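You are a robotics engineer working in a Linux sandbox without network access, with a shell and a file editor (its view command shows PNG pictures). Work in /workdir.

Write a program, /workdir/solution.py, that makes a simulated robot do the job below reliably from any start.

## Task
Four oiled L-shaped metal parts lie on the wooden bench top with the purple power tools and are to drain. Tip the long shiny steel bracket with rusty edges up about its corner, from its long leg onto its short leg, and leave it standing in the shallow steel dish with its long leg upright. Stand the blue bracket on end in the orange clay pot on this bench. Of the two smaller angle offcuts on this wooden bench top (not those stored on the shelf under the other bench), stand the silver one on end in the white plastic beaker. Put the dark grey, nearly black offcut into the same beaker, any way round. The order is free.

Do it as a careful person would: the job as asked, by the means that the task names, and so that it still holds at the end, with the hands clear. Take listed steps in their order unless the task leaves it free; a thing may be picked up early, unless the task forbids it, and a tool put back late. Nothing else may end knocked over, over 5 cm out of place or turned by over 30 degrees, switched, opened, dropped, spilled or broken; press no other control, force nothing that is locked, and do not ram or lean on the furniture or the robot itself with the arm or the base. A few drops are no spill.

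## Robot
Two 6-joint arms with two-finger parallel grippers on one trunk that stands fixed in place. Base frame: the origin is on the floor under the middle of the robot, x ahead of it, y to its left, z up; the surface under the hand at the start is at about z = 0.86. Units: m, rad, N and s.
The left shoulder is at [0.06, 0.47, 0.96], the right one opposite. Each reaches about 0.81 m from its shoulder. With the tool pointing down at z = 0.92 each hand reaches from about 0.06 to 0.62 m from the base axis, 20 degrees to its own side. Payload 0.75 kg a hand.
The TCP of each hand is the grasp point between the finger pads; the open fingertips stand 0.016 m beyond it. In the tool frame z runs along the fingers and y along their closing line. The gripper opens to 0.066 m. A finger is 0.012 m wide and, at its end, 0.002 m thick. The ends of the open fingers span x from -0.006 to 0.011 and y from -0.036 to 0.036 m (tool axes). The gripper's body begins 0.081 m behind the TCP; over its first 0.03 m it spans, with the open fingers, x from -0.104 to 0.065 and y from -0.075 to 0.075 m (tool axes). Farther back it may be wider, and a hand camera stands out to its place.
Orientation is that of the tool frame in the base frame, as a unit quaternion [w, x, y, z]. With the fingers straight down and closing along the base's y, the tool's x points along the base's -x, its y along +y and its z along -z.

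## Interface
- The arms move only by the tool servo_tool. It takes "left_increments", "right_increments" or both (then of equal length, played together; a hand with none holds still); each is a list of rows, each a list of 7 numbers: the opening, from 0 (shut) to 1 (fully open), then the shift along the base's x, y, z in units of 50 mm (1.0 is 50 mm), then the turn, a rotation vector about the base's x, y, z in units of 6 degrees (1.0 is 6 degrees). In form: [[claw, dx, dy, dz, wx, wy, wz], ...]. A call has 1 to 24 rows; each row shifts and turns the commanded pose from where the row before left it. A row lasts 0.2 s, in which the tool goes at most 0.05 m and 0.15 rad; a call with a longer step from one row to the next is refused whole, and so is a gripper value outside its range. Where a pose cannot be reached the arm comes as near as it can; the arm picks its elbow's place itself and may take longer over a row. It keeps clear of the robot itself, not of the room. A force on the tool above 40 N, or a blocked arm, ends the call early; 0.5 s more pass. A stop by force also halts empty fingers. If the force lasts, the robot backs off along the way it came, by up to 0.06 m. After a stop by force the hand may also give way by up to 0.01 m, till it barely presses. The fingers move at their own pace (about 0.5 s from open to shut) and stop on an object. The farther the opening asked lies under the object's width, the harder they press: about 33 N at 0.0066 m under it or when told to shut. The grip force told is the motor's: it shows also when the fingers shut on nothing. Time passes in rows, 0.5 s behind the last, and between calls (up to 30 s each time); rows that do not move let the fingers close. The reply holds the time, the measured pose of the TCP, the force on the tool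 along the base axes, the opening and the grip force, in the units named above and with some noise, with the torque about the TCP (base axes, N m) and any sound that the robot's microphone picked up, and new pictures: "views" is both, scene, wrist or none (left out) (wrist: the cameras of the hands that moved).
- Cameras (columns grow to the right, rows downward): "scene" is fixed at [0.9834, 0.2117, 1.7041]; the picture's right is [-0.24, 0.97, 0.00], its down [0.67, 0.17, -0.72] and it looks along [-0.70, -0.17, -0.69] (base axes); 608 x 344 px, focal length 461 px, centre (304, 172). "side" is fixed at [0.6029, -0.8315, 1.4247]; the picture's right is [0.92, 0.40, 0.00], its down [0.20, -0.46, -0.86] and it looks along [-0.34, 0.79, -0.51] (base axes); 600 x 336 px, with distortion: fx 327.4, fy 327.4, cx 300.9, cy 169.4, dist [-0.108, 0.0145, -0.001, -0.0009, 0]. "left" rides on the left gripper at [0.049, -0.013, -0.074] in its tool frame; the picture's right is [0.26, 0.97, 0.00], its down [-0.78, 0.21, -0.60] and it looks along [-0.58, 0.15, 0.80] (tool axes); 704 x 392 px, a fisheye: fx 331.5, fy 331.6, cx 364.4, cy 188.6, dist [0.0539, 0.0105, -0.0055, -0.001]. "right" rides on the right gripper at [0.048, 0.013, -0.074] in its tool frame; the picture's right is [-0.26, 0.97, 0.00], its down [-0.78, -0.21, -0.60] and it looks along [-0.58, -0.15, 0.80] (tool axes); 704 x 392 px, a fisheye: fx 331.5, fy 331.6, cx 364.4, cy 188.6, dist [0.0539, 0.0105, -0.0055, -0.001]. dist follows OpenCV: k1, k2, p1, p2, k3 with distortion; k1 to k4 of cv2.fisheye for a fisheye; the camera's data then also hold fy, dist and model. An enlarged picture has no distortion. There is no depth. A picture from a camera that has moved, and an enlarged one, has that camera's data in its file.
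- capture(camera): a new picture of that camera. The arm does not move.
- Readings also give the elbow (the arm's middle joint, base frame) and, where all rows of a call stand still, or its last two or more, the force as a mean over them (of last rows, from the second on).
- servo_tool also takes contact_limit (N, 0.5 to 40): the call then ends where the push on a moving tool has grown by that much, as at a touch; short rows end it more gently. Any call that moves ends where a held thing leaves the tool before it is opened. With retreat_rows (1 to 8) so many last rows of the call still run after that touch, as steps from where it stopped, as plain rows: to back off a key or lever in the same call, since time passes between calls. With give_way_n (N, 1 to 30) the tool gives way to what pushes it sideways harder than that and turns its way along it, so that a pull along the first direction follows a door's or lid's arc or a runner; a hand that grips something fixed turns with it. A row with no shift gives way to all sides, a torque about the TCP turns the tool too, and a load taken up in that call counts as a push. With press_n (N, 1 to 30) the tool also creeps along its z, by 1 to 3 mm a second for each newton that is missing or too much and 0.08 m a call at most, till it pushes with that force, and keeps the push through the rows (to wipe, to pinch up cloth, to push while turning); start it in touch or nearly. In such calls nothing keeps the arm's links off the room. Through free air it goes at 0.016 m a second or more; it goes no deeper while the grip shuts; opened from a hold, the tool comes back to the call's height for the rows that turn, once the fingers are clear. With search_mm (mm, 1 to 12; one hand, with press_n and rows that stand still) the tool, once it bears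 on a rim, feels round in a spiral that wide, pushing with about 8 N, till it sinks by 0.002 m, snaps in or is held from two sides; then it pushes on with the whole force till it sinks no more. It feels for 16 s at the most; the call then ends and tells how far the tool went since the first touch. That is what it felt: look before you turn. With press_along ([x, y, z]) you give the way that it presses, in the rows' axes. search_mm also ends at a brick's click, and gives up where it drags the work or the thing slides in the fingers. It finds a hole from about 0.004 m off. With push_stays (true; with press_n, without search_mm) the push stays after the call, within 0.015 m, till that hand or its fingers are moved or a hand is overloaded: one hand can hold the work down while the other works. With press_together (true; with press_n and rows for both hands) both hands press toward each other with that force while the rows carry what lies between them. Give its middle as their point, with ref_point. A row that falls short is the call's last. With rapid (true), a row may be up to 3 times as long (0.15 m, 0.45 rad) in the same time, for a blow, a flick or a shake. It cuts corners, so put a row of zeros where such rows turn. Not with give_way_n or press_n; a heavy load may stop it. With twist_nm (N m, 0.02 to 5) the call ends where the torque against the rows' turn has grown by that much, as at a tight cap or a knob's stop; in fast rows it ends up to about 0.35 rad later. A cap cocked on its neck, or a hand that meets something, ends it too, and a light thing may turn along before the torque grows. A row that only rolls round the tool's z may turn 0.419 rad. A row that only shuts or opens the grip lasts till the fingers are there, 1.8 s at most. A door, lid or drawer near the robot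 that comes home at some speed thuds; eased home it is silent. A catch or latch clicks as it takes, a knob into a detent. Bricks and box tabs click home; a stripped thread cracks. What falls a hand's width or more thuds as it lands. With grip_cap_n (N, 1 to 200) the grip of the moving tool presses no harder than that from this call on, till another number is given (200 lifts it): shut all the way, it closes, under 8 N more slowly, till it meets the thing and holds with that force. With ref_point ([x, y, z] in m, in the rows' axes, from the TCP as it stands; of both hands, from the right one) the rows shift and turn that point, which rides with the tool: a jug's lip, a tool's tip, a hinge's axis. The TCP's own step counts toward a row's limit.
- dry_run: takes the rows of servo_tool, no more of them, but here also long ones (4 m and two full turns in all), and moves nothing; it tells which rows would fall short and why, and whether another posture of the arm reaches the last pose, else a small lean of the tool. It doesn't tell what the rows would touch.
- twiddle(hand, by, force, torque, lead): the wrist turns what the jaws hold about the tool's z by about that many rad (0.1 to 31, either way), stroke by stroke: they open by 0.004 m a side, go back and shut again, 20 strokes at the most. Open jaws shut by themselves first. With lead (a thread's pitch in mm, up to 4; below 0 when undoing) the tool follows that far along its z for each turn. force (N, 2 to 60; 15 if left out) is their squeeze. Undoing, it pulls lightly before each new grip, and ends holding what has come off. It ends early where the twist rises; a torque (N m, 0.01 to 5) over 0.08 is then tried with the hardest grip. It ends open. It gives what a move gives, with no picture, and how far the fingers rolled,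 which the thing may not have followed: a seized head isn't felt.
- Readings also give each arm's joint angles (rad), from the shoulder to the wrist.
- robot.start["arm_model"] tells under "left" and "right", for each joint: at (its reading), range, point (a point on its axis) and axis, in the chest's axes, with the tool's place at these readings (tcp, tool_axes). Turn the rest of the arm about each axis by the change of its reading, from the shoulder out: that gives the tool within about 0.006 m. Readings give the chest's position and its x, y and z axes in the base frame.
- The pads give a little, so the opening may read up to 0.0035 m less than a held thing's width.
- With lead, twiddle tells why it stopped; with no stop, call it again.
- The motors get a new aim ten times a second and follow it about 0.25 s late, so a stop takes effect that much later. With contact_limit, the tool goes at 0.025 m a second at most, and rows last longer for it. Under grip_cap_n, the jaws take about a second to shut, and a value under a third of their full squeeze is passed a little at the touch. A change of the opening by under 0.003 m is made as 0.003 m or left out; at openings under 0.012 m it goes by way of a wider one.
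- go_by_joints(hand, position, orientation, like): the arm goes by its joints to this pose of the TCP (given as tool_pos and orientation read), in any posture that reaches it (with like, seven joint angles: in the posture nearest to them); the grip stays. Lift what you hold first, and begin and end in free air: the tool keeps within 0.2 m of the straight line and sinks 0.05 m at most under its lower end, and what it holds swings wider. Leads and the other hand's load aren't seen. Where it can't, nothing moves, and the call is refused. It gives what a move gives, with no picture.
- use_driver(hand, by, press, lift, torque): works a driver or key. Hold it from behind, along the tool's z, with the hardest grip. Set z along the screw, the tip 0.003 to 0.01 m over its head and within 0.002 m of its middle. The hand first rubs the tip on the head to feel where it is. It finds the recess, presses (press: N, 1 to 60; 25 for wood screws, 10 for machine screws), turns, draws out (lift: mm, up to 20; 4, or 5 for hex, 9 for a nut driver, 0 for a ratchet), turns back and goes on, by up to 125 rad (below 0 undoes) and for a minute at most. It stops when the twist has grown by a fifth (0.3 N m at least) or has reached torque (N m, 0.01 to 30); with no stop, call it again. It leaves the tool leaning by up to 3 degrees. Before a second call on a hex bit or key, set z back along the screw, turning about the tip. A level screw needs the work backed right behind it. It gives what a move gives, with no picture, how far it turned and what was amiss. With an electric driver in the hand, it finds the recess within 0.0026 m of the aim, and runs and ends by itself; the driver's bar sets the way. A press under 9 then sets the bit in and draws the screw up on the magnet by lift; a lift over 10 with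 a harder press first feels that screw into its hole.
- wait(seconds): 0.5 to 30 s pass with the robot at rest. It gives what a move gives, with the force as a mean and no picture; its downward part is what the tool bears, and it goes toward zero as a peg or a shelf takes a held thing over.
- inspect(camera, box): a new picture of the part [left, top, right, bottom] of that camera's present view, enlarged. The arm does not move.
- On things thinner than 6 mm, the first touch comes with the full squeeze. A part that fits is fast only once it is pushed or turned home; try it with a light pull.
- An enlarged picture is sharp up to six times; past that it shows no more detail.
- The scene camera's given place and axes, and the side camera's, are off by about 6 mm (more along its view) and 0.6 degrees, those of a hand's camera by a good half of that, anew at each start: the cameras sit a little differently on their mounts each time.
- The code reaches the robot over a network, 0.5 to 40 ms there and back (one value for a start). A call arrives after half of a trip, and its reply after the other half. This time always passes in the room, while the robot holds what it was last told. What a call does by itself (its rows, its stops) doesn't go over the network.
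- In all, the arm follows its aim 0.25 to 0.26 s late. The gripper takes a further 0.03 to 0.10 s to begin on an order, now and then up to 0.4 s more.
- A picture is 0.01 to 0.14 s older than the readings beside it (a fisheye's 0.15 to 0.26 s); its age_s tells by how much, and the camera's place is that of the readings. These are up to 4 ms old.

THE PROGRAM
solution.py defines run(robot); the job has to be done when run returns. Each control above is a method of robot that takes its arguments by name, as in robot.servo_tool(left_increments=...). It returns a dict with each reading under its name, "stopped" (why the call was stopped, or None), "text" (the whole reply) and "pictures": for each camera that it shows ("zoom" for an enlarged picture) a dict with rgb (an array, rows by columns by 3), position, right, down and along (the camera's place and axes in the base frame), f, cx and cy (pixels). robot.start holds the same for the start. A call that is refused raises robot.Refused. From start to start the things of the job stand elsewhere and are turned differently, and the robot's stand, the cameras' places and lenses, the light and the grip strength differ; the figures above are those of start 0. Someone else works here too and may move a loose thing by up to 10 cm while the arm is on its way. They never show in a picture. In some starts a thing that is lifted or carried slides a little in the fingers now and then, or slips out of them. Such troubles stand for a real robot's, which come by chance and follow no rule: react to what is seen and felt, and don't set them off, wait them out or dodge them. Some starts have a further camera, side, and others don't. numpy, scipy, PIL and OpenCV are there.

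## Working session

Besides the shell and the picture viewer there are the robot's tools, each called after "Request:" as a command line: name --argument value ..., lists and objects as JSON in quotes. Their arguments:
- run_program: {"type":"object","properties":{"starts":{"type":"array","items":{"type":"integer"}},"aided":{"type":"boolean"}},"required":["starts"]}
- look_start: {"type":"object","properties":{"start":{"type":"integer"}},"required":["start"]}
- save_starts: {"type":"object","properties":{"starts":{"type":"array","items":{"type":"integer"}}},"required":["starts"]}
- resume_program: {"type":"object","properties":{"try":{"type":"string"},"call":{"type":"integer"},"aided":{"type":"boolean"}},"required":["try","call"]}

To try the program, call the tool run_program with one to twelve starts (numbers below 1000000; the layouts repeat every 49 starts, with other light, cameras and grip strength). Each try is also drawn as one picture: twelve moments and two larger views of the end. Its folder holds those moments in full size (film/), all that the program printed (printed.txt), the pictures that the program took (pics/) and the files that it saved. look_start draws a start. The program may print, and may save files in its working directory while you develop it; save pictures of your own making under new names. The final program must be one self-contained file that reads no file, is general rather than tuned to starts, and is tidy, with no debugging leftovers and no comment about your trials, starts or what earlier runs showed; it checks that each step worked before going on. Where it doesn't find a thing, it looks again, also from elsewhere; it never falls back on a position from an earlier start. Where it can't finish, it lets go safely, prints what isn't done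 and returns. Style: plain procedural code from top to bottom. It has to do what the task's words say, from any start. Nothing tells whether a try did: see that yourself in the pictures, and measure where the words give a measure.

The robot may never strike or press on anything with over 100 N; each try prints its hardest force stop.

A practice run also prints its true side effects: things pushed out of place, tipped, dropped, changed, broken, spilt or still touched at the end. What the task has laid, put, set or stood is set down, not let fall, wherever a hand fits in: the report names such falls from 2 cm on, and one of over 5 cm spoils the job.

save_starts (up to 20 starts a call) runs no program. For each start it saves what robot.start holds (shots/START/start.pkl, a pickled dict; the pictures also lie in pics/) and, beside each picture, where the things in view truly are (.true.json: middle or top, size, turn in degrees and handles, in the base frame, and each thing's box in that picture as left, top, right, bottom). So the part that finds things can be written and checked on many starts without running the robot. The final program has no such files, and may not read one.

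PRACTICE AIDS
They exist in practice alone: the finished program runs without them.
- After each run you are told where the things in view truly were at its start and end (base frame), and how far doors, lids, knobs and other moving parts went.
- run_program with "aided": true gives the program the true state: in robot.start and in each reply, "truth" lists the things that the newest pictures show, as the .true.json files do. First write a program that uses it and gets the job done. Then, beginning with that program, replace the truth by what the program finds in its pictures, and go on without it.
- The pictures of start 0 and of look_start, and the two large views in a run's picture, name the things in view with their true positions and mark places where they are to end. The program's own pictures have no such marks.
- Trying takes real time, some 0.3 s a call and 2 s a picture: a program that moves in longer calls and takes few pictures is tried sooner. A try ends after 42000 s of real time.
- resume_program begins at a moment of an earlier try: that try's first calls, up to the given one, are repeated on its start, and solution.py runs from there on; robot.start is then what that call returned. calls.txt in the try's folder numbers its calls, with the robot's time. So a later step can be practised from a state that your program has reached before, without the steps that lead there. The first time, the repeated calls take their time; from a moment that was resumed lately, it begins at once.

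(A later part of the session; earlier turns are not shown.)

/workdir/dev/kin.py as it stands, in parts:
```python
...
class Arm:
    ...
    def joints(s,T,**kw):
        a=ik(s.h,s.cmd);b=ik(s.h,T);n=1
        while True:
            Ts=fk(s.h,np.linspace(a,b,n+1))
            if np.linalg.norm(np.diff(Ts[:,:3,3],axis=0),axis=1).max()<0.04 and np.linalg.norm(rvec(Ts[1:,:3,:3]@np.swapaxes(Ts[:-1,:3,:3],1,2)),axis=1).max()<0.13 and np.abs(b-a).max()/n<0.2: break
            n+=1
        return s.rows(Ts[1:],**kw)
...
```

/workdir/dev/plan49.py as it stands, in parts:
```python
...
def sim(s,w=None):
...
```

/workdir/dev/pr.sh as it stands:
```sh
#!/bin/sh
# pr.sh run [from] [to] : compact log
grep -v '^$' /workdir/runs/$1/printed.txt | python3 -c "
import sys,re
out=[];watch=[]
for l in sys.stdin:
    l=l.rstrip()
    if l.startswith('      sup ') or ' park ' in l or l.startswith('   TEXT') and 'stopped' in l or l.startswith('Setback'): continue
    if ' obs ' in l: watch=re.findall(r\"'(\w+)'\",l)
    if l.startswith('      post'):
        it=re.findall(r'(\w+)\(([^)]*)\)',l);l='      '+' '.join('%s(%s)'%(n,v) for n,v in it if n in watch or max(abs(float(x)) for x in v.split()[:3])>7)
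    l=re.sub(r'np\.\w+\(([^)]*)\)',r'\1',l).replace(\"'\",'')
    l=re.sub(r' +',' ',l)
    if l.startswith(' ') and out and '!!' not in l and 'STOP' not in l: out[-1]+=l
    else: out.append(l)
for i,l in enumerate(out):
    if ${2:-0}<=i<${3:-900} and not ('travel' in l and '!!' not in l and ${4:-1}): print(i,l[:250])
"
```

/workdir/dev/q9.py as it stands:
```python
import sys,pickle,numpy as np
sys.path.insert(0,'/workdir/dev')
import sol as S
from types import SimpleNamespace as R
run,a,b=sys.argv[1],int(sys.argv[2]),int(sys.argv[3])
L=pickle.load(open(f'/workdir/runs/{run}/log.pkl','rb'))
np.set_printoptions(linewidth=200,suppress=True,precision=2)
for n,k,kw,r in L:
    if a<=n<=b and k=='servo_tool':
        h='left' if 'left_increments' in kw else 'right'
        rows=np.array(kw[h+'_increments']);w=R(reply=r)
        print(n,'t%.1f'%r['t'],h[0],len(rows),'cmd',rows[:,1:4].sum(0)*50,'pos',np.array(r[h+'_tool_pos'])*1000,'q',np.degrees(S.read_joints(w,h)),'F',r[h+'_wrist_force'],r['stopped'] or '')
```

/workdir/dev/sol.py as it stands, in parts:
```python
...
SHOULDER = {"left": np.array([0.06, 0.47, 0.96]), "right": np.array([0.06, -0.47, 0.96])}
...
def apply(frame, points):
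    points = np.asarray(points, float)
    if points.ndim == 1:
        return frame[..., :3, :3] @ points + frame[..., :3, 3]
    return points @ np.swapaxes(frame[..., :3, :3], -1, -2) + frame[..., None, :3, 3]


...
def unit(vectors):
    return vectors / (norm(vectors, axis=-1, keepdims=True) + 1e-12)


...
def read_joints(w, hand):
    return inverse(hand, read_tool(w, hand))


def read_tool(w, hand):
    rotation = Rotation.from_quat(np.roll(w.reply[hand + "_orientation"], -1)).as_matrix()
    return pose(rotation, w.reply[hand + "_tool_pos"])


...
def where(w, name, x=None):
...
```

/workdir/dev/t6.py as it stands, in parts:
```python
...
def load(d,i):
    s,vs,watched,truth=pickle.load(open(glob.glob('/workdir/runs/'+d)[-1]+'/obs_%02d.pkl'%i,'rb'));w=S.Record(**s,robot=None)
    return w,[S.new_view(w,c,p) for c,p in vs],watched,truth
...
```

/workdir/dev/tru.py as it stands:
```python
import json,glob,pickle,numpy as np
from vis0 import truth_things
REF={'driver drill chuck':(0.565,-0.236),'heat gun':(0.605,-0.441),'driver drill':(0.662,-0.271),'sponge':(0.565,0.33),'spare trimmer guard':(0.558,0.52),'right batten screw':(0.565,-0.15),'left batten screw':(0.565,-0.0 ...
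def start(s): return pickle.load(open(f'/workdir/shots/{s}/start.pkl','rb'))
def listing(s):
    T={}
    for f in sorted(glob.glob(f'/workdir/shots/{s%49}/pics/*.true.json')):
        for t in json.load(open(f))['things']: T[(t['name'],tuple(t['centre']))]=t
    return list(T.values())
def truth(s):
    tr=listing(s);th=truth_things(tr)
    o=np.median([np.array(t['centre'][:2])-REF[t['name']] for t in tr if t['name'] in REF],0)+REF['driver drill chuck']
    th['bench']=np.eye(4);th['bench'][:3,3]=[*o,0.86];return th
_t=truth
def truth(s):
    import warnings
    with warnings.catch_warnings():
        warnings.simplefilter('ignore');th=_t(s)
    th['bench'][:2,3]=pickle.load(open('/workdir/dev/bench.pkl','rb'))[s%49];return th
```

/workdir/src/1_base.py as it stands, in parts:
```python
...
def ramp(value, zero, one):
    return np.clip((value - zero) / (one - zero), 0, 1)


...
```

Request:
run_program --starts '[3,7,1,25]' --aided true

```text
start 3: the program ran to its end; ended at 353 s after 272 calls; force stops 0; side effects: none; picture: runs/013_start3/film.png
truly, at the start (base frame, m): gate bracket middle [0.511, -0.237, 0.885], turned -170.0 degrees; steel parts dish middle [0.501, -0.355, 0.876], turned 97.0 degrees; powder coated bracket middle [0.555, 0.05, 0.882], turned -90.0 degrees; clay pot middle [0.588, 0.214, 0.906], turned -90.0 degrees; angle offcut middle [0.397, -0.069, 0.875], turned -111.0 degrees; plastic beaker middle [0.413, 0.316, 0.93], turned -166.0 degrees; angle offcut middle [0.501, 0.004, 0.875], turned -92.0 degrees; driver drill chuck middle [0.665, -0.136, 1.036], turned to 0.0 degrees (shut 0.0, open 360.0)
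truly, at the end (base frame, m): gate bracket middle [0.501, -0.355, 0.944], turned 171.0 degrees; steel parts dish middle [0.501, -0.355, 0.876], turned 97.0 degrees; powder coated bracket middle [0.589, 0.213, 0.94], turned -62.0 degrees; clay pot middle [0.589, 0.213, 0.906], turned -91.0 degrees; angle offcut middle [0.43, 0.325, 0.944], turned 158.0 degrees; plastic beaker middle [0.413, 0.316, 0.93], turned -166.0 degrees; angle offcut middle [0.414, 0.291, 0.944], turned 158.0 degrees
truly, parts that move: driver drill chuck turns from 0 (shut) to 360 (open) degrees: 0 at the start, 0 to 0 on the way, 0 at the end; heat gun trigger slides from 0 (shut) to 7 (open) mm: -0 at the start, -0 to -0 on the way, -0 at the end; driver drill trigger slides from 0 (shut) to 7 (open) mm: -0 at the start, -0 to -0 on the way, -0 at the end; bits drawer slides from 0 (shut) to 350 (open) mm: 0 at the start, 0 to 0 on the way, 0 at the end; pack H release button slides from 0 (shut) to 3 (open) mm: -0 at the start, -0 to -0 on the way, -0 at the end; pack G release button slides from 0 (shut) to 3 (open) mm: -0 at the start, -0 to -0 on the way, -0 at the end; right batten screw slides from 0 (shut) to 20 (open) mm: 20 at the start, 20 to 20 on the way, 20 at the end; middle batten screw slides from 0 (shut) to 20 (open) mm: 0 at the start, 0 to 0 on the way, 0 at the end

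start 7: the program ran to its end; ended at 449 s after 354 calls; force stops 0; side effects: none; picture: runs/013_start7/film.png
truly, at the start (base frame, m): gate bracket middle [0.475, -0.133, 0.885], turned 31.0 degrees; steel parts dish middle [0.514, -0.312, 0.876], turned 91.0 degrees; powder coated bracket middle [0.582, 0.125, 0.882], turned -64.0 degrees; clay pot middle [0.59, 0.293, 0.906], turned 164.0 degrees; angle offcut middle [0.395, 0.095, 0.875], turned -88.0 degrees; plastic beaker middle [0.413, 0.346, 0.93], turned -161.0 degrees; angle offcut middle [0.499, 0.082, 0.875], turned -84.0 degrees
truly, at the end (base frame, m): gate bracket middle [0.514, -0.309, 0.944], turned 14.0 degrees; steel parts dish middle [0.514, -0.312, 0.876], turned 91.0 degrees; powder coated bracket middle [0.593, 0.294, 0.937], turned -159.0 degrees; clay pot middle [0.59, 0.294, 0.906], turned 164.0 degrees; angle offcut middle [0.413, 0.322, 0.944], turned -121.0 degrees; plastic beaker middle [0.413, 0.346, 0.93], turned -161.0 degrees; angle offcut middle [0.428, 0.357, 0.944], turned -121.0 degrees
truly, parts that move: driver drill chuck turns from 0 (shut) to 360 (open) degrees: 0 at the start, 0 to 0 on the way, 0 at the end; heat gun trigger slides from 0 (shut) to 7 (open) mm: -0 at the start, -0 to -0 on the way, -0 at the end; pack H release button slides from 0 (shut) to 3 (open) mm: -0 at the start, -0 to -0 on the way, -0 at the end; driver drill trigger slides from 0 (shut) to 7 (open) mm: -0 at the start, -0 to -0 on the way, -0 at the end; right batten screw slides from 0 (shut) to 20 (open) mm: 20 at the start, 20 to 20 on the way, 20 at the end; pack G release button slides from 0 (shut) to 3 (open) mm: -0 at the start, -0 to -0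 on the way, -0 at the end; left batten screw slides from 0 (shut) to 20 (open) mm: 0 at the start, 0 to 0 on the way, 0 at the end; middle batten screw slides from 0 (shut) to 20 (open) mm: 0 at the start, 0 to 0 on the way, 0 at the end

start 1: the program ran to its end; ended at 605 s after 452 calls; force stops 13, the hardest at 40 N; side effects: none; picture: runs/013_start1/film.png
truly, at the start (base frame, m): gate bracket middle [0.409, -0.169, 0.885], turned -166.0 degrees; steel parts dish middle [0.509, -0.421, 0.876], turned -67.0 degrees; powder coated bracket middle [0.565, -0.046, 0.882], turned 75.0 degrees; clay pot middle [0.584, 0.1, 0.906], turned 20.0 degrees; angle offcut middle [0.404, -0.018, 0.875], turned 91.0 degrees; plastic beaker middle [0.425, 0.294, 0.93], turned 125.0 degrees; angle offcut middle [0.485, 0.0, 0.875], turned -90.0 degrees; driver drill chuck middle [0.665, -0.135, 1.036], turned to 0.0 degrees (shut 0.0, open 360.0)
truly, at the end (base frame, m): gate bracket middle [0.508, -0.423, 0.944], turned 147.0 degrees; steel parts dish middle [0.509, -0.421, 0.876], turned -67.0 degrees; powder coated bracket middle [0.584, 0.099, 0.931], turned 94.0 degrees; clay pot middle [0.584, 0.1, 0.906], turned 20.0 degrees; angle offcut middle [0.438, 0.308, 0.944], turned 32.0 degrees; plastic beaker middle [0.425, 0.294, 0.93], turned 125.0 degrees; angle offcut middle [0.403, 0.293, 0.944], turned -148.0 degrees
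truly, parts that move: driver drill chuck turns from 0 (shut) to 360 (open) degrees: 0 at the start, 0 to 0 on the way, 0 at the end; middle batten screw slides from 0 (shut) to 20 (open) mm: 0 at the start, 0 to 0 on the way, 0 at the end; heat gun trigger slides from 0 (shut) to 7 (open) mm: -0 at the start, -0 to -0 on the way, -0 at the end; driver drill trigger slides from 0 (shut) to 7 (open) mm: -0 at the start, -0 to -0 on the way, -0 at the end; bits drawer slides from 0 (shut) to 350 (open) mm: 0 at the start, 0 to 0 on the way, 0 at the end; left batten screw slides from 0 (shut) to 20 (open) mm: 0 at the start, 0 to 0 on the way, 0 at the end; pack H release button slides from 0 (shut) to 3 (open) mm: -0 at the start, -0 to -0 on the way, -0 at the end; right batten screw slides from 0 (shut) to 20 (open) mm: 20 at the start, 20 to 20 on the way, 20 at the end

start 25: the program ran to its end; ended at 565 s after 442 calls; force stops 3, the hardest at 40 N; side effects: none; picture: runs/013_start25/film.png
truly, at the start (base frame, m): gate bracket middle [0.44, -0.107, 0.885], turned 172.0 degrees; steel parts dish middle [0.458, -0.326, 0.876], turned -174.0 degrees; powder coated bracket middle [0.578, 0.061, 0.882], turned -103.0 degrees; clay pot middle [0.589, 0.283, 0.906], turned 177.0 degrees; angle offcut middle [0.398, 0.104, 0.875], turned -99.0 degrees; plastic beaker middle [0.434, 0.328, 0.93], turned 56.0 degrees; angle offcut middle [0.491, 0.114, 0.875], turned 88.0 degrees
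truly, at the end (base frame, m): gate bracket middle [0.459, -0.326, 0.944], turned 147.0 degrees; steel parts dish middle [0.458, -0.326, 0.876], turned -174.0 degrees; powder coated bracket middle [0.587, 0.285, 0.941], turned -61.0 degrees; clay pot middle [0.587, 0.284, 0.906], turned 177.0 degrees; angle offcut middle [0.451, 0.339, 0.944], turned 32.0 degrees; plastic beaker middle [0.435, 0.328, 0.93], turned 56.0 degrees; angle offcut middle [0.414, 0.325, 0.944], turned -148.0 degrees
truly, parts that move: driver drill chuck turns from 0 (shut) to 360 (open) degrees: 0 at the start, 0 to 0 on the way, 0 at the end; heat gun trigger slides from 0 (shut) to 7 (open) mm: -0 at the start, -0 to -0 on the way, -0 at the end; pack H release button slides from 0 (shut) to 3 (open) mm: -0 at the start, -0 to -0 on the way, -0 at the end; driver drill trigger slides from 0 (shut) to 7 (open) mm: -0 at the start, -0 to -0 on the way, -0 at the end; right batten screw slides from 0 (shut) to 20 (open) mm: 20 at the start, 20 to 20 on the way, 20 at the end; driver drill direction slider slides from 0 (shut) to 6 (open) mm: 0 at the start, 0 to 0 on the way, 0 at the end; left batten screw slides from 0 (shut) to 20 (open) mm: 0 at the start, 0 to 0 on the way, 0 at the end; middle batten screw slides from 0 (shut) to 20 (open) mm: 0 at the start, 0 to 0 on the way, 0 at the end
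```

```bash
cd /workdir; for r in 013_start1 013_start25; do echo == $r; sh dev/pr.sh $r 0 400 | grep -E "STOP|!!|\] pick|MOVED|survey|seek|lay_down" | cut -c1-200 | head -70; done
```

```text
== 013_start1
0 [0 t0] survey
12 [18 t29] pick stand silver left c2.2
31 [64 t82] pick shift steel right c2.1
40 [85 t118] lay_down shift steel right c2.1
48 [107 t139] pick tip steel right c0.8
69 [164 t208] pick shift dark right c4.3
76 [183 t242] lay_down shift dark right c4.3
84 [208 t265] pick stand dark left c2.8
104 [259 t331] pick shift blue right c5.3
113 [284 t368] lay_down shift blue right c5.3
115  STOPPED call 285 stopped in row 3 (right hand): the force on the tool passed its limit at 40 N (the readings are from after the stop); the commanded pose is now the measured one
116  !! travel: stopped in row 3 (right hand): the force on the tool passed its limit at 40 N (the readings are from after the stop); the commanded pose is now the measured one
117  !! lay_down: stopped in row 3 (right hand): the force on the tool passed its limit at 40 N (the readings are from after the stop); the commanded pose is now the measured one
119 [286 t370] lay_down shift blue right c5.3
121  STOPPED call 287 stopped in row 9 (right hand): the force on the tool passed its limit at 40 N (the readings are from after the stop); the commanded pose is now the measured one
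122  !! travel: stopped in row 9 (right hand): the force on the tool passed its limit at 40 N (the readings are from after the stop); the commanded pose is now the measured one
123  !! lay_down: stopped in row 9 (right hand): the force on the tool passed its limit at 40 N (the readings are from after the stop); the commanded pose is now the measured one
125 [289 t377] lay_down shift blue right c5.3
127  STOPPED call 290 stopped in row 4 (right hand): the force on the tool passed its limit at 40 N (the readings are from after the stop); the commanded pose is now the measured one
128  !! travel: stopped in row 4 (right hand): the force on the tool passed its limit at 40 N (the readings are from after the stop); the commanded pose is now the measured one
129  !! lay_down: stopped in row 4 (right hand): the force on the tool passed its limit at 40 N (the readings are from after the stop); the commanded pose is now the measured one
131 [292 t382] lay_down shift blue right c5.3
133  STOPPED call 293 stopped in row 3 (right hand): the force on the tool passed its limit at 40 N (the readings are from after the stop); the commanded pose is now the measured one
134  !! travel: stopped in row 3 (right hand): the force on the tool passed its limit at 40 N (the readings are from after the stop); the commanded pose is now the measured one
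135  !! lay_down: stopped in row 3 (right hand): the force on the tool passed its limit at 40 N (the readings are from after the stop); the commanded pose is now the measured one
137 [295 t387] lay_down shift blue right c5.3
139  STOPPED call 296 stopped in row 7 (right hand): the force on the tool passed its limit at 40 N (the readings are from after the stop); the commanded pose is now the measured one
140  !! travel: stopped in row 7 (right hand): the force on the tool passed its limit at 40 N (the readings are from after the stop); the commanded pose is now the measured one
141  !! lay_down: stopped in row 7 (right hand): the force on the tool passed its limit at 40 N (the readings are from after the stop); the commanded pose is now the measured one
143  !! get_clear: out of the arms reach
146  STOPPED call 301 stopped in row 2 (right hand): the force on the tool passed its limit at 40 N (the readings are from after the stop); the commanded pose is now the measured one
147  !! touch_down: stopped in row 2 (right hand): the force on the tool passed its limit at 40 N (the readings are from after the stop); the commanded pose is now the measured one
149  !! set_down_here: out of the arms reach
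151  !! get_clear: out of the arms reach
152 [305 t400] seek blue
156 [309 t404] pick shift blue right c2.4
163 [324 t433] lay_down shift blue right c2.4
165  STOPPED call 325 stopped in row 3 (right hand): the force on the tool passed its limit at 40 N (the readings are from after the stop); the commanded pose is now the measured one
166  !! travel: stopped in row 3 (right hand): the force on the tool passed its limit at 40 N (the readings are from after the stop); the commanded pose is now the measured one
167  !! lay_down: stopped in row 3 (right hand): the force on the tool passed its limit at 40 N (the readings are from after the stop); the commanded pose is now the measured one
169  STOPPED call 327 stopped in row 5 (right hand): the force on the tool passed its limit at 40 N (the readings are from after the stop); the commanded pose is now the measured one
170  !! get_clear: stopped in row 5 (right hand): the force on the tool passed its limit at 40 N (the readings are from after the stop); the commanded pose is now the measured one
171 [327 t438] lay_down shift blue right c2.4
173  STOPPED call 328 stopped in row 4 (right hand): the force on the tool passed its limit at 40 N (the readings are from after the stop); the commanded pose is now the measured one
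174  !! travel: stopped in row 4 (right hand): the force on the tool passed its limit at 40 N (the readings are from after the stop); the commanded pose is now the measured one
175  !! lay_down: stopped in row 4 (right hand): the force on the tool passed its limit at 40 N (the readings are from after the stop); the commanded pose is now the measured one
177  !! get_clear: out of the arms reach
178 [329 t441] lay_down shift blue right c2.4
180  STOPPED call 330 stopped in row 6 (right hand): the force on the tool passed its limit at 40 N (the readings are from after the stop); the commanded pose is now the measured one
181  !! travel: stopped in row 6 (right hand): the force on the tool passed its limit at 40 N (the readings are from after the stop); the commanded pose is now the measured one
182  !! lay_down: stopped in row 6 (right hand): the force on the tool passed its limit at 40 N (the readings are from after the stop); the commanded pose is now the measured one
184  !! get_clear: out of the arms reach
185 [331 t445] lay_down shift blue right c2.4
187  STOPPED call 332 stopped in row 3 (right hand): the force on the tool passed its limit at 40 N (the readings are from after the stop); the commanded pose is now the measured one
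188  !! travel: stopped in row 3 (right hand): the force on the tool passed its limit at 40 N (the readings are from after the stop); the commanded pose is now the measured one
189  !! lay_down: stopped in row 3 (right hand): the force on the tool passed its limit at 40 N (the readings are from after the stop); the commanded pose is now the measured one
191  !! get_clear: out of the arms reach
192 [333 t448] lay_down shift blue right c2.4
194  STOPPED call 334 stopped in row 3 (right hand): the force on the tool passed its limit at 40 N (the readings are from after the stop); the commanded pose is now the measured one
195  !! travel: stopped in row 3 (right hand): the force on the tool passed its limit at 40 N (the readings are from after the stop); the commanded pose is now the measured one
196  !! lay_down: stopped in row 3 (right hand): the force on the tool passed its limit at 40 N (the readings are from after the stop); the commanded pose is now the measured one
200  STOPPED call 339 stopped in row 2 (right hand): the force on the tool passed its limit at 40 N (the readings are from after the stop); the commanded pose is now the measured one
201  !! touch_down: stopped in row 2 (right hand): the force on the tool passed its limit at 40 N (the readings are from after the stop); the commanded pose is now the measured one
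203  !! set_down_here: out of the arms reach
205  !! get_clear: out of the arms reach
206 [343 t461] seek blue
210 [348 t466] pick shift blue right c4.5
218 [369 t492] lay_down shift blue right c4.5
221  STOPPED call 374 stopped in row 7 (right hand): the held thing left the tool; the commanded pose is now the measured one
222  !! lay_down: stopped in row 7 (right hand): the held thing left the tool; the commanded pose is now the measured one
== 013_start25
0 [0 t0] survey
12 [17 t34] pick shift steel right c2.0
15 [23 t58] obs 4 [steel] MOVED [steel] cpu 4.8 1.92/0.84 steel(-1 0 0 y0)
16  !! pick: the steel bracket isnt where it was
19 [24 t64] pick tip steel right c0.8
40 [75 t123] pick shift dark left c3.7
48 [91 t149] lay_down shift dark left c3.7
51  STOPPED call 96 stopped in row 4 (left hand): the force on the tool passed its limit at 40 N (the readings are from after the stop); the commanded pose is now the measured one
52  !! lay_down: stopped in row 4 (left hand): the force on the tool passed its limit at 40 N (the readings are from after the stop); the commanded pose is now the measured one
54 [98 t158] lay_down shift dark left c3.7
62 [120 t182] pick shift silver left c3.8
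69 [135 t203] lay_down shift silver left c3.8
77 [157 t224] pick stand silver left c2.6
96 [200 t274] pick shift blue left c2.9
103 [214 t290] lay_down shift blue left c2.9
111 [237 t313] pick tip blue left c1.8
125  STOPPED call 275 stopped in row 3 (left hand): the force on the tool passed its limit at 40 N (the readings are from after the stop); the commanded pose is now the measured one
126  !! stand_in_cup: stopped in row 3 (left hand): the force on the tool passed its limit at 40 N (the readings are from after the stop); the commanded pose is now the measured one
128  !! get_clear: out of the arms reach
132  STOPPED call 281 stopped in row 4 (left hand): the force on the tool passed its limit at 40 N (the readings are from after the stop); the commanded pose is now the measured one
133  !! stand_in_cup: stopped in row 4 (left hand): the force on the tool passed its limit at 40 N (the readings are from after the stop); the commanded pose is now the measured one
135  !! get_clear: out of the arms reach
136 [282 t374] lay_down tip blue left c1.8
144 [303 t398] pick tip blue left c1.9
164 [347 t454] pick shift dark left c4.3
171 [361 t470] lay_down shift dark left c4.3
179 [384 t493] pick stand dark left c2.9
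```

```bash
cd /workdir; python dev/q9.py 013_start1 280 304 | cut -c1-175; echo; python dev/q9.py 013_start25 92 98 | cut -c1-175; echo;  python dev/q9.py 013_start25 268 283 | cut -c1-175; python - <<'E'
import pickle
L=pickle.load(open('/workdir/runs/013_start1/log.pkl','rb'))
for n,k,kw,r in L:
    if n in(285,): print([l for l in r['text'].split('\n') if not l.startswith(('left','chest'))])
E
```

```text
280 t365.5 r 7 cmd [0. 0. 0.] pos [570.7 -39.7 878.2] q [ 33.14  53.23  47.54  30.52  53.08 131.76] F [-18.7, -11.9, 3.5] 
281 t367.6 r 8 cmd [-1.16 -0.54 96.34] pos [568.9 -42.8 926. ] q [ 33.12  51.48  41.13  27.02  61.49 137.27] F [-2.1, -1.5, -12.4] 
285 t369.4 r 11 cmd [-161.83   76.31    4.25] pos [558.6 -34.7 933.2] q [ 34.03  50.09  42.66  27.84  61.16 136.21] F [-29.9, -20.2, -6.3] stopped in row 3 (right hand): the f
286 t370.5 r 3 cmd [0. 0. 0.] pos [559.5 -35.7 933. ] q [ 33.92  50.3   42.22  27.69  61.53 136.2 ] F [-29.7, -19.2, -5.1] 
287 t374.1 r 24 cmd [ -3.92 -32.27   6.92] pos [494.  -32.6 930.2] q [ 41.55  45.43  46.73  12.1   70.53 133.53] F [-17.7, -15.4, -6.2] stopped in row 9 (right hand): the forc
288 t375.2 r 3 cmd [0. 0. 0.] pos [493.7 -32.2 930.4] q [ 41.52  45.46  46.67  12.34  70.58 133.46] F [-16.1, -15.0, -5.5] 
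289 t376.8 r 5 cmd [ 0.72  0.25 34.23] pos [493.7 -31.4 962.4] q [ 41.5   45.4   40.77  12.24  76.05 134.7 ] F [-23.9, -20.6, -10.8] 
290 t379.1 r 24 cmd [ 10.51 -14.73 -10.24] pos [490.9 -38.9 953.3] q [ 42.97  44.62  43.08   6.44  75.93 130.74] F [-12.2, -11.0, -5.3] stopped in row 4 (right hand): the forc
291 t380.2 r 3 cmd [0. 0. 0.] pos [491.  -38.9 953.3] q [ 42.96  44.64  43.03   6.44  75.95 130.74] F [-8.8, -6.9, -3.3] 
292 t381.7 r 5 cmd [ 0.52  0.08 34.22] pos [492.6 -38.2 990.3] q [ 42.72  46.11  33.35   6.88  83.48 131.15] F [-26.6, -23.5, -10.9] 
293 t383.9 r 22 cmd [ 12.17 -42.84 -29.72] pos [498.5 -50.3 984.7] q [ 42.82  44.77  36.61   2.85  82.11 128.57] F [-27.1, -26.0, -12.5] stopped in row 3 (right hand): the for
294 t385.1 r 3 cmd [0. 0. 0.] pos [498.1 -49.6 984.1] q [ 42.82  45.    36.27   3.07  82.34 128.59] F [-19.3, -18.6, -9.6] 
295 t387.2 r 8 cmd [-0.14 -0.1  34.12] pos [ 498.9  -49.  1018.7] q [ 42.84  50.7   18.65   2.96  93.9  129.13] F [-16.9, -15.9, -8.1] 
296 t390.0 r 16 cmd [  6.68   1.17 -54.96] pos [507.4 -55.7 965.4] q [ 47.95  50.38  30.51 -15.91  86.61 117.2 ] F [-19.0, -20.0, -11.3] stopped in row 7 (right hand): the for
297 t391.1 r 3 cmd [0. 0. 0.] pos [507.  -55.3 966.1] q [ 47.92  50.34  30.42 -15.67  86.67 117.26] F [-17.3, -18.5, -11.0] 
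298 t392.0 r 2 cmd [ 0.01 -0.04 16.77] pos [508.3 -54.8 975.9] q [ 47.91  50.09  29.17 -15.82  87.15 117.61] F [9.5, 10.7, 1.3] 
299 t392.9 r 2 cmd [-0.21 -0.3   6.38] pos [508.5 -54.1 976. ] q [ 47.9   50.25  28.85 -15.68  87.19 117.49] F [11.0, 12.9, -1.6] 
300 t393.8 r 2 cmd [ 0.11  0.05 -1.99] pos [508.8 -53.8 976.3] q [ 47.89  50.06  29.18 -15.65  86.82 117.55] F [18.2, 21.3, 2.6] 
301 t394.9 r 2 cmd [ 0.12  0.05 -1.99] pos [508.6 -53.5 967.3] q [ 47.9   50.33  30.31 -15.6   86.04 117.63] F [14.7, 15.8, 5.9] stopped in row 2 (right hand): the force on th
302 t396.0 r 3 cmd [0. 0. 0.] pos [508.6 -53.6 967.2] q [ 47.89  50.28  30.43 -15.6   85.97 117.65] F [-5.2, -6.9, -4.1] 
303 t397.1 r 3 cmd [0. 0. 0.] pos [507.8 -53.7 972.9] q [ 47.9   50.1   29.66 -15.47  86.69 117.6 ] F [-23.2, -26.0, -9.9] 
304 t398.4 r 3 cmd [0. 0. 0.] pos [508.6 -53.6 969.6] q [ 47.85  50.31  29.89 -15.45  86.35 117.49] F [-18.2, -19.9, -9.4] 

92 t153.1 l 11 cmd [ 10.52  35.43 -16.41] pos [515.8 152.4 942.5] q [32.93 49.52 34.4   5.46 98.9  81.13] F [8.3, -6.4, 2.9] 
96 t155.4 l 6 cmd [ -0.31  -2.02 -25.81] pos [515.2 153.5 933.3] q [32.5  48.45 38.26  6.47 96.01 81.02] F [-12.9, 9.0, -3.3] stopped in row 4 (left hand): the force on the to
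97 t156.6 l 3 cmd [0. 0. 0.] pos [513.8 154.4 927.2] q [32.49 48.24 39.84  6.46 95.05 81.03] F [15.7, -9.7, 3.4] 
98 t158.3 l 6 cmd [ 0.55 -0.28 33.65] pos [514.  154.5 966.1] q [ 32.52  49.24  30.43   6.46 102.8   81.45] F [-30.7, 19.3, -11.5] 

271 t365.2 l 5 cmd [-8.21 -4.11 17.03] pos [ 573.2  292.9 1085. ] q [ 16.67  37.93  28.44   6.61 103.04 167.47] F [27.3, -7.1, 7.4] 
275 t368.0 l 3 cmd [-0.56  0.51 -4.42] pos [ 571.4  293.8 1081.3] q [ 16.74  36.08  32.57   6.28 100.77 167.56] F [-17.8, 4.8, -10.5] stopped in row 3 (left hand): the force o
276 t369.1 l 3 cmd [0. 0. 0.] pos [ 571.6  293.7 1071.2] q [ 16.74  36.18  34.32   6.26  99.95 167.7 ] F [24.0, -8.0, 9.8] 
277 t370.6 l 4 cmd [ 0.62 -0.17 19.46] pos [ 570.5  294.1 1101. ] q [ 16.74  36.54  27.9    6.32 103.15 167.53] F [-29.2, 8.7, -18.5] 
281 t373.3 l 4 cmd [-2.57  1.72 -2.05] pos [ 572.   294.  1080.5] q [ 16.56  35.77  33.35   6.64 100.09 167.31] F [-27.7, 7.5, -18.5] stopped in row 4 (left hand): the force o
282 t374.4 l 3 cmd [0. 0. 0.] pos [ 572.1  294.  1080.7] q [ 16.56  35.85  33.16   6.65 100.19 167.32] F [-26.4, 7.8, -16.2] 
283 t381.3 l 24 cmd [-29.79 100.09 -61.29] pos [ 539.6  395.7 1022.1] q [  6.33  36.98  42.8    6.46 111.24  46.39] F [-29.6, 4.5, -10.8] 
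['t: 369.4', 'right_tool_pos: [0.5586, -0.0347, 0.9332]', 'right_orientation: [-0.212, 0.777, 0.543, 0.238]', 'right_wrist_force: [-29.9, -20.2, -6.3]', 'right_torque: [0.23, -0.21, -0.15]', 'right_width: 0.0394', 'right_finger_force: 33.3', 'right_joint angles: [0.593, 0.873, 0.0, 0.749, 0.487, 1.065, 2.375]', 'right_elbow: [0.2819, -0.3199, 1.1071]', "right joints allow a turn about the tool's z of: [0.524, -5.411]", 'stops so far: 1, the hardest at 40 N', 'stopped in row 3 (right hand): the force on the tool passed its limit at 40 N (the readings are from after the stop); the commanded pose is now the measured one']
```

```bash
cd /workdir; cat > dev/q17.py <<'E'
import sys,pickle,numpy as np,glob,os
sys.path.insert(0,'/workdir/dev')
import sol as S
from types import SimpleNamespace as R
np.set_printoptions(linewidth=200,suppress=True,precision=1)
D=[];ST=[]
for f in sorted(glob.glob('/workdir/runs/01[1-9]*/log.pkl')):
    L=pickle.load(open(f,'rb'));prev={}
    for n,k,kw,r in L:
        if k!='servo_tool': continue
        h='left' if 'left_increments' in kw else 'right';w=R(reply=r);q=S.read_joints(w,h);T=S.read_tool(w,h)
        u=S.unit(S.apply(T,(0,0,-S.WRIST))-S.SHOULDER[h]);F=np.array(r[h+'_wrist_force'])
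        if h in prev:
            dq=np.degrees(q-prev[h])
            if r['stopped'] and 'force' in r['stopped']: ST.append((f.split('/')[3],n,np.degrees(prev[h][1:3]),np.degrees(q[1:3]),len(kw[h+'_increments']),r['stopped'][11:17]))
            elif not r['stopped']: D.append((f.split('/')[3],np.degrees(q[2]),np.degrees(q[1]),F@u,np.linalg.norm(F),dq[1],dq[2],np.degrees(min(q[2],prev[h][2]))))
        prev[h]=q
runs=sorted({d[0] for d in D})
print('elbow bins: max outward / max inward radial reading')
bins=[25,32,38,44,50,56,62,70,80,100]
for r in runs:
    A=np.array([d[1:] for d in D if d[0]==r]);s=''
    for a,b in zip(bins,bins[1:]):
        m=(A[:,0]>=a)&(A[:,0]<b)
        s+=' %d:%s'%(a,'%3.0f/%3.0f'%(A[m,2].max(),A[m,2].min()) if m.any() else '   -   ')
    print(r.ljust(11),s)
for s in ST: print(*s)
print('clean retractions from low elbow:')
for d in D:
    if d[7]<50 and d[5]<-2 and d[6]>4: print(d[0],'%.0f->%.0f'%(d[7],d[1]),end='; ')
E
python dev/q17.py
```

```text
elbow bins: max outward / max inward radial reading
011_start3   25:   -    32: 25/ -4 38: 26/-27 44: 13/-27 50: 29/-28 56: -6/ -6 62: 26/-25 70: 22/-20 80: 20/-20
011_start6   25:   -    32:-24/-31 38: 30/ -1 44: 24/-29 50: 25/-22 56: 12/-23 62: 24/-19 70: 21/-21 80: 18/-15
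012_start0   25:   -    32: 12/-30 38: 33/-30 44: 34/-29 50: 30/ -5 56: 22/-23 62: 22/-24 70: 19/-22 80: 19/-20
012_start6   25:   -    32:-28/-28 38:-27/-27 44:-12/-26 50: 30/-26 56: 20/-26 62: 26/-20 70: 20/-20 80: 19/-19
013_start1   25: 27/-36 32: 18/-37 38: 32/-36 44: 36/-31 50: 25/-32 56: 29/-27 62: 22/-25 70: 26/-24 80: 22/-16
013_start25  25: 28/-38 32: 27/-36 38: 38/-34 44: 13/-32 50: 32/-29 56: 29/-22 62: 25/-24 70: 24/-21 80: 18/-15
013_start3   25:   -    32:   -    38: 34/-31 44: 14/-27 50: 31/-24 56: 21/  8 62: 14/-20 70: 21/-21 80: 19/-16
013_start7   25:   -    32: -9/-35 38: 33/-35 44:  9/-31 50: 31/-26 56: 26/ -4 62: 13/-24 70: 17/-17 80: 20/-18
011_start6 406 [ 13.7 111.7] [ 13.6 111.8] 3 row 1 
013_start1 285 [51.5 41.1] [50.1 42.7] 11 row 3 
013_start1 287 [50.3 42.2] [45.4 46.7] 24 row 9 
013_start1 290 [45.4 40.8] [44.6 43.1] 24 row 4 
013_start1 293 [46.1 33.4] [44.8 36.6] 22 row 3 
013_start1 296 [50.7 18.6] [50.4 30.5] 16 row 7 
013_start1 301 [50.1 29.2] [50.3 30.3] 2 row 2 
013_start1 325 [49.2 40. ] [47.9 41.7] 10 row 3 
013_start1 327 [48.3 41. ] [49.2 32.8] 5 row 5 
013_start1 328 [49.2 32.8] [47.8 34.1] 24 row 4 
013_start1 330 [47.7 34.3] [47.2 34.6] 24 row 6 
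013_start1 332 [47.3 34.6] [46.5 35.4] 24 row 3 
013_start1 334 [46.6 35.2] [46.5 35.5] 24 row 3 
013_start1 339 [49.4 24.2] [49.3 25.1] 2 row 2 
013_start25 96 [49.5 34.4] [48.5 38.3] 6 row 4 
013_start25 275 [37.9 28.4] [36.1 32.6] 3 row 3 
013_start25 281 [36.5 27.9] [35.8 33.3] 4 row 4 
clean retractions from low elbow:
011_start3 36->66; 011_start3 36->53; 011_start3 43->91; 011_start6 33->51; 012_start0 48->68; 012_start0 36->46; 012_start0 46->78; 012_start0 23->86; 012_start0 14->64; 012_start0 45->90; 012_start6 38->80; 012_start6 47->85; 012_start6 43->53; 013_start1 45->74; 013_start1 30->40; 013_start1 26->41; 013_start1 46->82; 013_start25 30->54; 013_start25 43->76; 013_start25 45->62; 013_start25 41->53; 013_start25 49->79; 013_start25 38->60; 013_start3 49->58; 013_start3 39->82; 013_start3 46->94; 013_start7 44->92; 013_start7 42->84; 013_start7 47->60; 013_start7 32->41; 013_start7 41->50; 013_start7 43->85; 013_start7 45->93; 
```

```bash
cd /workdir/dev; export OMP_NUM_THREADS=1 OPENBLAS_NUM_THREADS=1; cat > q18.py <<'E'
from plan49 import *
def strain(joints):
    margin = np.minimum(joints - S.JOINT_LOW, S.JOINT_HIGH - joints)
    return np.where((margin.min(-1) < 0)|(joints[...,2]<float(sys.argv[2])), np.inf, 1.5 * (S.ramp(margin, 0.25, 0) ** 2).sum(-1))
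S.strain=strain
for s in eval(sys.argv[1]): sim(s)
E
timeout 570 python q18.py 'range(0,49,2)' 0.87 > /tmp/o1 & timeout 570 python q18.py 'range(1,49,2)' 0.87 > /tmp/o2; wait; cat /tmp/o1 /tmp/o2 | sort -n | sed -E 's/ (f-?1 [^|]*|l[0-9]+ ?)//g; s#/[0-9.]+##g' | cut -c1-170
```

```text
0 48s steel r 0.7| silver r 4.1| dark r 4.3| SHIFT blue r 8.8 | SHIFT blue r 5.6 | blue l 5.3
1 30s silver l 2.3| SHIFT steel r 2.1 | steel r 0.7| SHIFT dark r 4.2 | dark l 2.7| SHIFT blue r 6.7 | blue l 2.8
2 27s dark l 3.8| steel r 3.9| SHIFT silver r 4.1 | silver l 2.8| SHIFT blue r 3.6 | blue l 2.8
3 1s steel r 1.4| silver l 2.3| dark l 2.6| NONE:blue
4 16s dark l 2.3| SHIFT blue l 2.4 | blue l 1.6| SHIFT steel r 2.5 | steel r 0.7| SHIFT silver l 3.9 | silver l 2.8
5 13s dark l 3.7| silver l 4.5| SHIFT steel r 2.1 | steel r 0.7| SHIFT blue l 3.8 | blue l 2.9
6 15s blue l 2.9| SHIFT steel r 2.0 | steel r 0.7| SHIFT dark l 3.6 | dark l 2.3| SHIFT silver l 3.9 | silver l 2.6
7 6s dark l 2.3| silver l 3.5| steel r 4.8| SHIFT blue l 5.9 | blue l 2.8
8 13s dark l 2.3| silver l 2.6| SHIFT steel r 3.8 | steel r 0.9| SHIFT blue l 6.4 | blue l 1.3
9 3s blue l 1.3| dark l 2.3| silver l 3.9| SHIFT steel l 5.1 | steel r 1.6
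10 8s dark l 2.3| silver l 2.8| SHIFT steel r 2.0 | steel r 0.8| SHIFT blue l 2.8 | blue l 1.5
11 25s steel r 2.3| SHIFT silver l 3.8 | silver l 2.4| SHIFT dark r 4.6 | dark l 2.5| SHIFT blue l 5.6 | blue l 3.6
12 34s SHIFT steel r 2.2 | steel r 0.8| SHIFT blue l 2.5 | blue l 1.2| SHIFT dark r 3.6 | dark l 2.4| SHIFT silver l 3.9 | silver l 2.6
13 30s steel r 1.6| dark l 3.5| SHIFT silver r 3.8 | silver l 2.6| SHIFT blue r 3.4 | blue l 2.7
14 8s silver l 2.3| dark l 3.4| steel r 3.9| SHIFT blue l 2.2 | blue l 1.4
15 5s steel r 1.1| silver l 2.3| dark l 2.5| SHIFT blue l 1.9 | blue l 1.0
16 20s SHIFT steel r 2.2 | steel r 0.9| SHIFT blue l 3.1 | blue l 1.4| SHIFT silver l 3.6 | silver l 2.3| SHIFT dark l 4.0 | dark l 2.6
17 14s silver l 2.8| steel r 0.8| SHIFT blue r 3.2 | blue l 2.1| SHIFT dark l 4.0 | dark l 2.6
18 10s dark l 2.3| silver l 4.3| SHIFT blue l 1.9 | blue l 1.0| SHIFT steel r 2.1 | steel r 0.9
19 14s silver l 2.7| dark l 4.5| SHIFT steel r 7.4 | steel r 2.6| SHIFT blue l 6.0 | blue l 4.0
20 17s steel r 0.7| SHIFT blue l 2.5 | blue l 1.1| SHIFT dark r 3.5 | dark l 2.3| SHIFT silver r 4.0 | silver l 2.7
21 4s steel r 0.8| silver l 2.3| dark l 3.5| SHIFT blue l 1.5 | blue l 0.9
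22 6s steel r 1.0| silver l 2.3| dark l 3.8| SHIFT blue l 1.9 | blue l 1.3
23 7s dark l 2.2| silver l 2.8| steel r 4.8| SHIFT blue l 2.5 | blue l 1.8
24 7s dark l 2.3| steel r 2.3| silver l 4.1| SHIFT blue l 2.2 | blue l 1.3
25 17s SHIFT steel r 2.0 | steel r 0.8| SHIFT silver l 3.5 | silver l 2.3| SHIFT blue l 3.5 | blue l 2.3| SHIFT dark l 4.3 | dark l 2.6
26 23s SHIFT steel r 3.3 | steel r 0.9| SHIFT silver l 3.6 | silver l 2.3| SHIFT dark l 4.0 | dark l 2.7| SHIFT blue l 2.8 | blue l 1.5
27 12s steel r 1.0| silver l 4.0| SHIFT blue l 1.8 | blue l 1.4| SHIFT dark l 3.8 | dark l 2.6
28 10s dark l 2.3| silver l 2.7| SHIFT blue l 2.4 | blue l 1.7| SHIFT steel l 5.3 | steel r 1.3
29 17s steel r 0.8| SHIFT blue l 1.5 | blue l 1.2| SHIFT dark r 3.8 | dark l 2.3| SHIFT silver r 3.9 | silver l 2.5
30 10s silver l 2.8| steel r 4.1| SHIFT dark r 4.6 | dark l 2.7| SHIFT blue l 5.8 | blue l 2.7
31 22s steel r 1.0| SHIFT dark r 4.1 | dark l 2.3| SHIFT silver l 4.0 | silver l 2.5| SHIFT blue r 4.9 | blue l 1.7
32 8s dark l 2.3| steel r 3.2| silver l 3.5| SHIFT blue l 2.1 | blue l 1.5
33 18s silver l 2.3| SHIFT dark l 3.9 | dark l 2.6| SHIFT steel r 5.0 | steel r 0.8| SHIFT blue l 4.4 | blue l 1.6
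34 30s SHIFT steel r 1.6 | steel r 0.5| SHIFT blue l 2.3 | blue l 1.1| SHIFT dark l 3.5 | dark l 2.3| SHIFT silver l 3.9 | silver l 2.5
35 10s steel r 1.5| silver l 2.3| dark l 2.5| SHIFT blue l 2.4 | NOPLACE blue
36 13s steel r 0.5| SHIFT blue l 2.2 | blue l 0.8| SHIFT silver r 3.8 | silver l 2.3| SHIFT dark r 4.4 | dark l 2.7
37 27s SHIFT blue r 2.6 | blue r 0.9| SHIFT steel r 2.6 | steel r 0.9| SHIFT silver r 3.6 | silver l 2.3| SHIFT dark r 4.1 | dark l 2.6
38 11s dark l 2.3| steel r 4.4| SHIFT blue r 2.1 | blue l 1.5| SHIFT silver r 3.8 | silver l 2.5
39 17s dark l 2.4| SHIFT silver l 4.0 | silver l 2.7| SHIFT blue l 4.2 | blue l 2.2| SHIFT steel r 6.1 | steel r 1.0
40 15s silver l 2.3| SHIFT steel r 1.8 | steel r 0.6| SHIFT dark r 4.1 | dark l 2.6| SHIFT blue r 2.5 | blue l 1.5
41 10s steel r 3.2| SHIFT silver l 3.8 | silver l 2.3| SHIFT blue l 3.3 | blue l 2.0| SHIFT dark l 4.0 | dark l 2.6
42 9s steel r 1.7| dark l 2.3| SHIFT silver l 3.9 | silver l 2.6| SHIFT blue l 4.2 | blue l 2.7
43 5s steel r 1.6| dark l 2.3| silver l 4.1| SHIFT blue l 1.9 | blue l 1.3
44 12s steel r 0.8| SHIFT blue l 2.9 | blue l 1.0| SHIFT silver r 3.7 | silver l 2.3| SHIFT dark l 4.2 | dark l 2.7
45 17s SHIFT blue l 3.3 | blue l 1.5| SHIFT steel r 2.5 | steel r 0.8| SHIFT dark l 4.0 | dark l 2.3| SHIFT silver l 3.9 | silver l 2.6
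46 5s steel r 1.6| dark l 2.3| silver l 2.8| SHIFT blue l 1.5 | blue l 0.8
47 7s silver l 2.2| steel r 3.3| SHIFT blue l 2.7 | blue l 1.5| SHIFT dark l 4.0 | dark l 2.6
48 25s SHIFT steel r 1.9 | steel r 0.7| SHIFT blue l 2.4 | blue l 1.1| SHIFT silver r 3.5 | silver l 2.4| SHIFT dark r 3.8 | dark l 2.5
```

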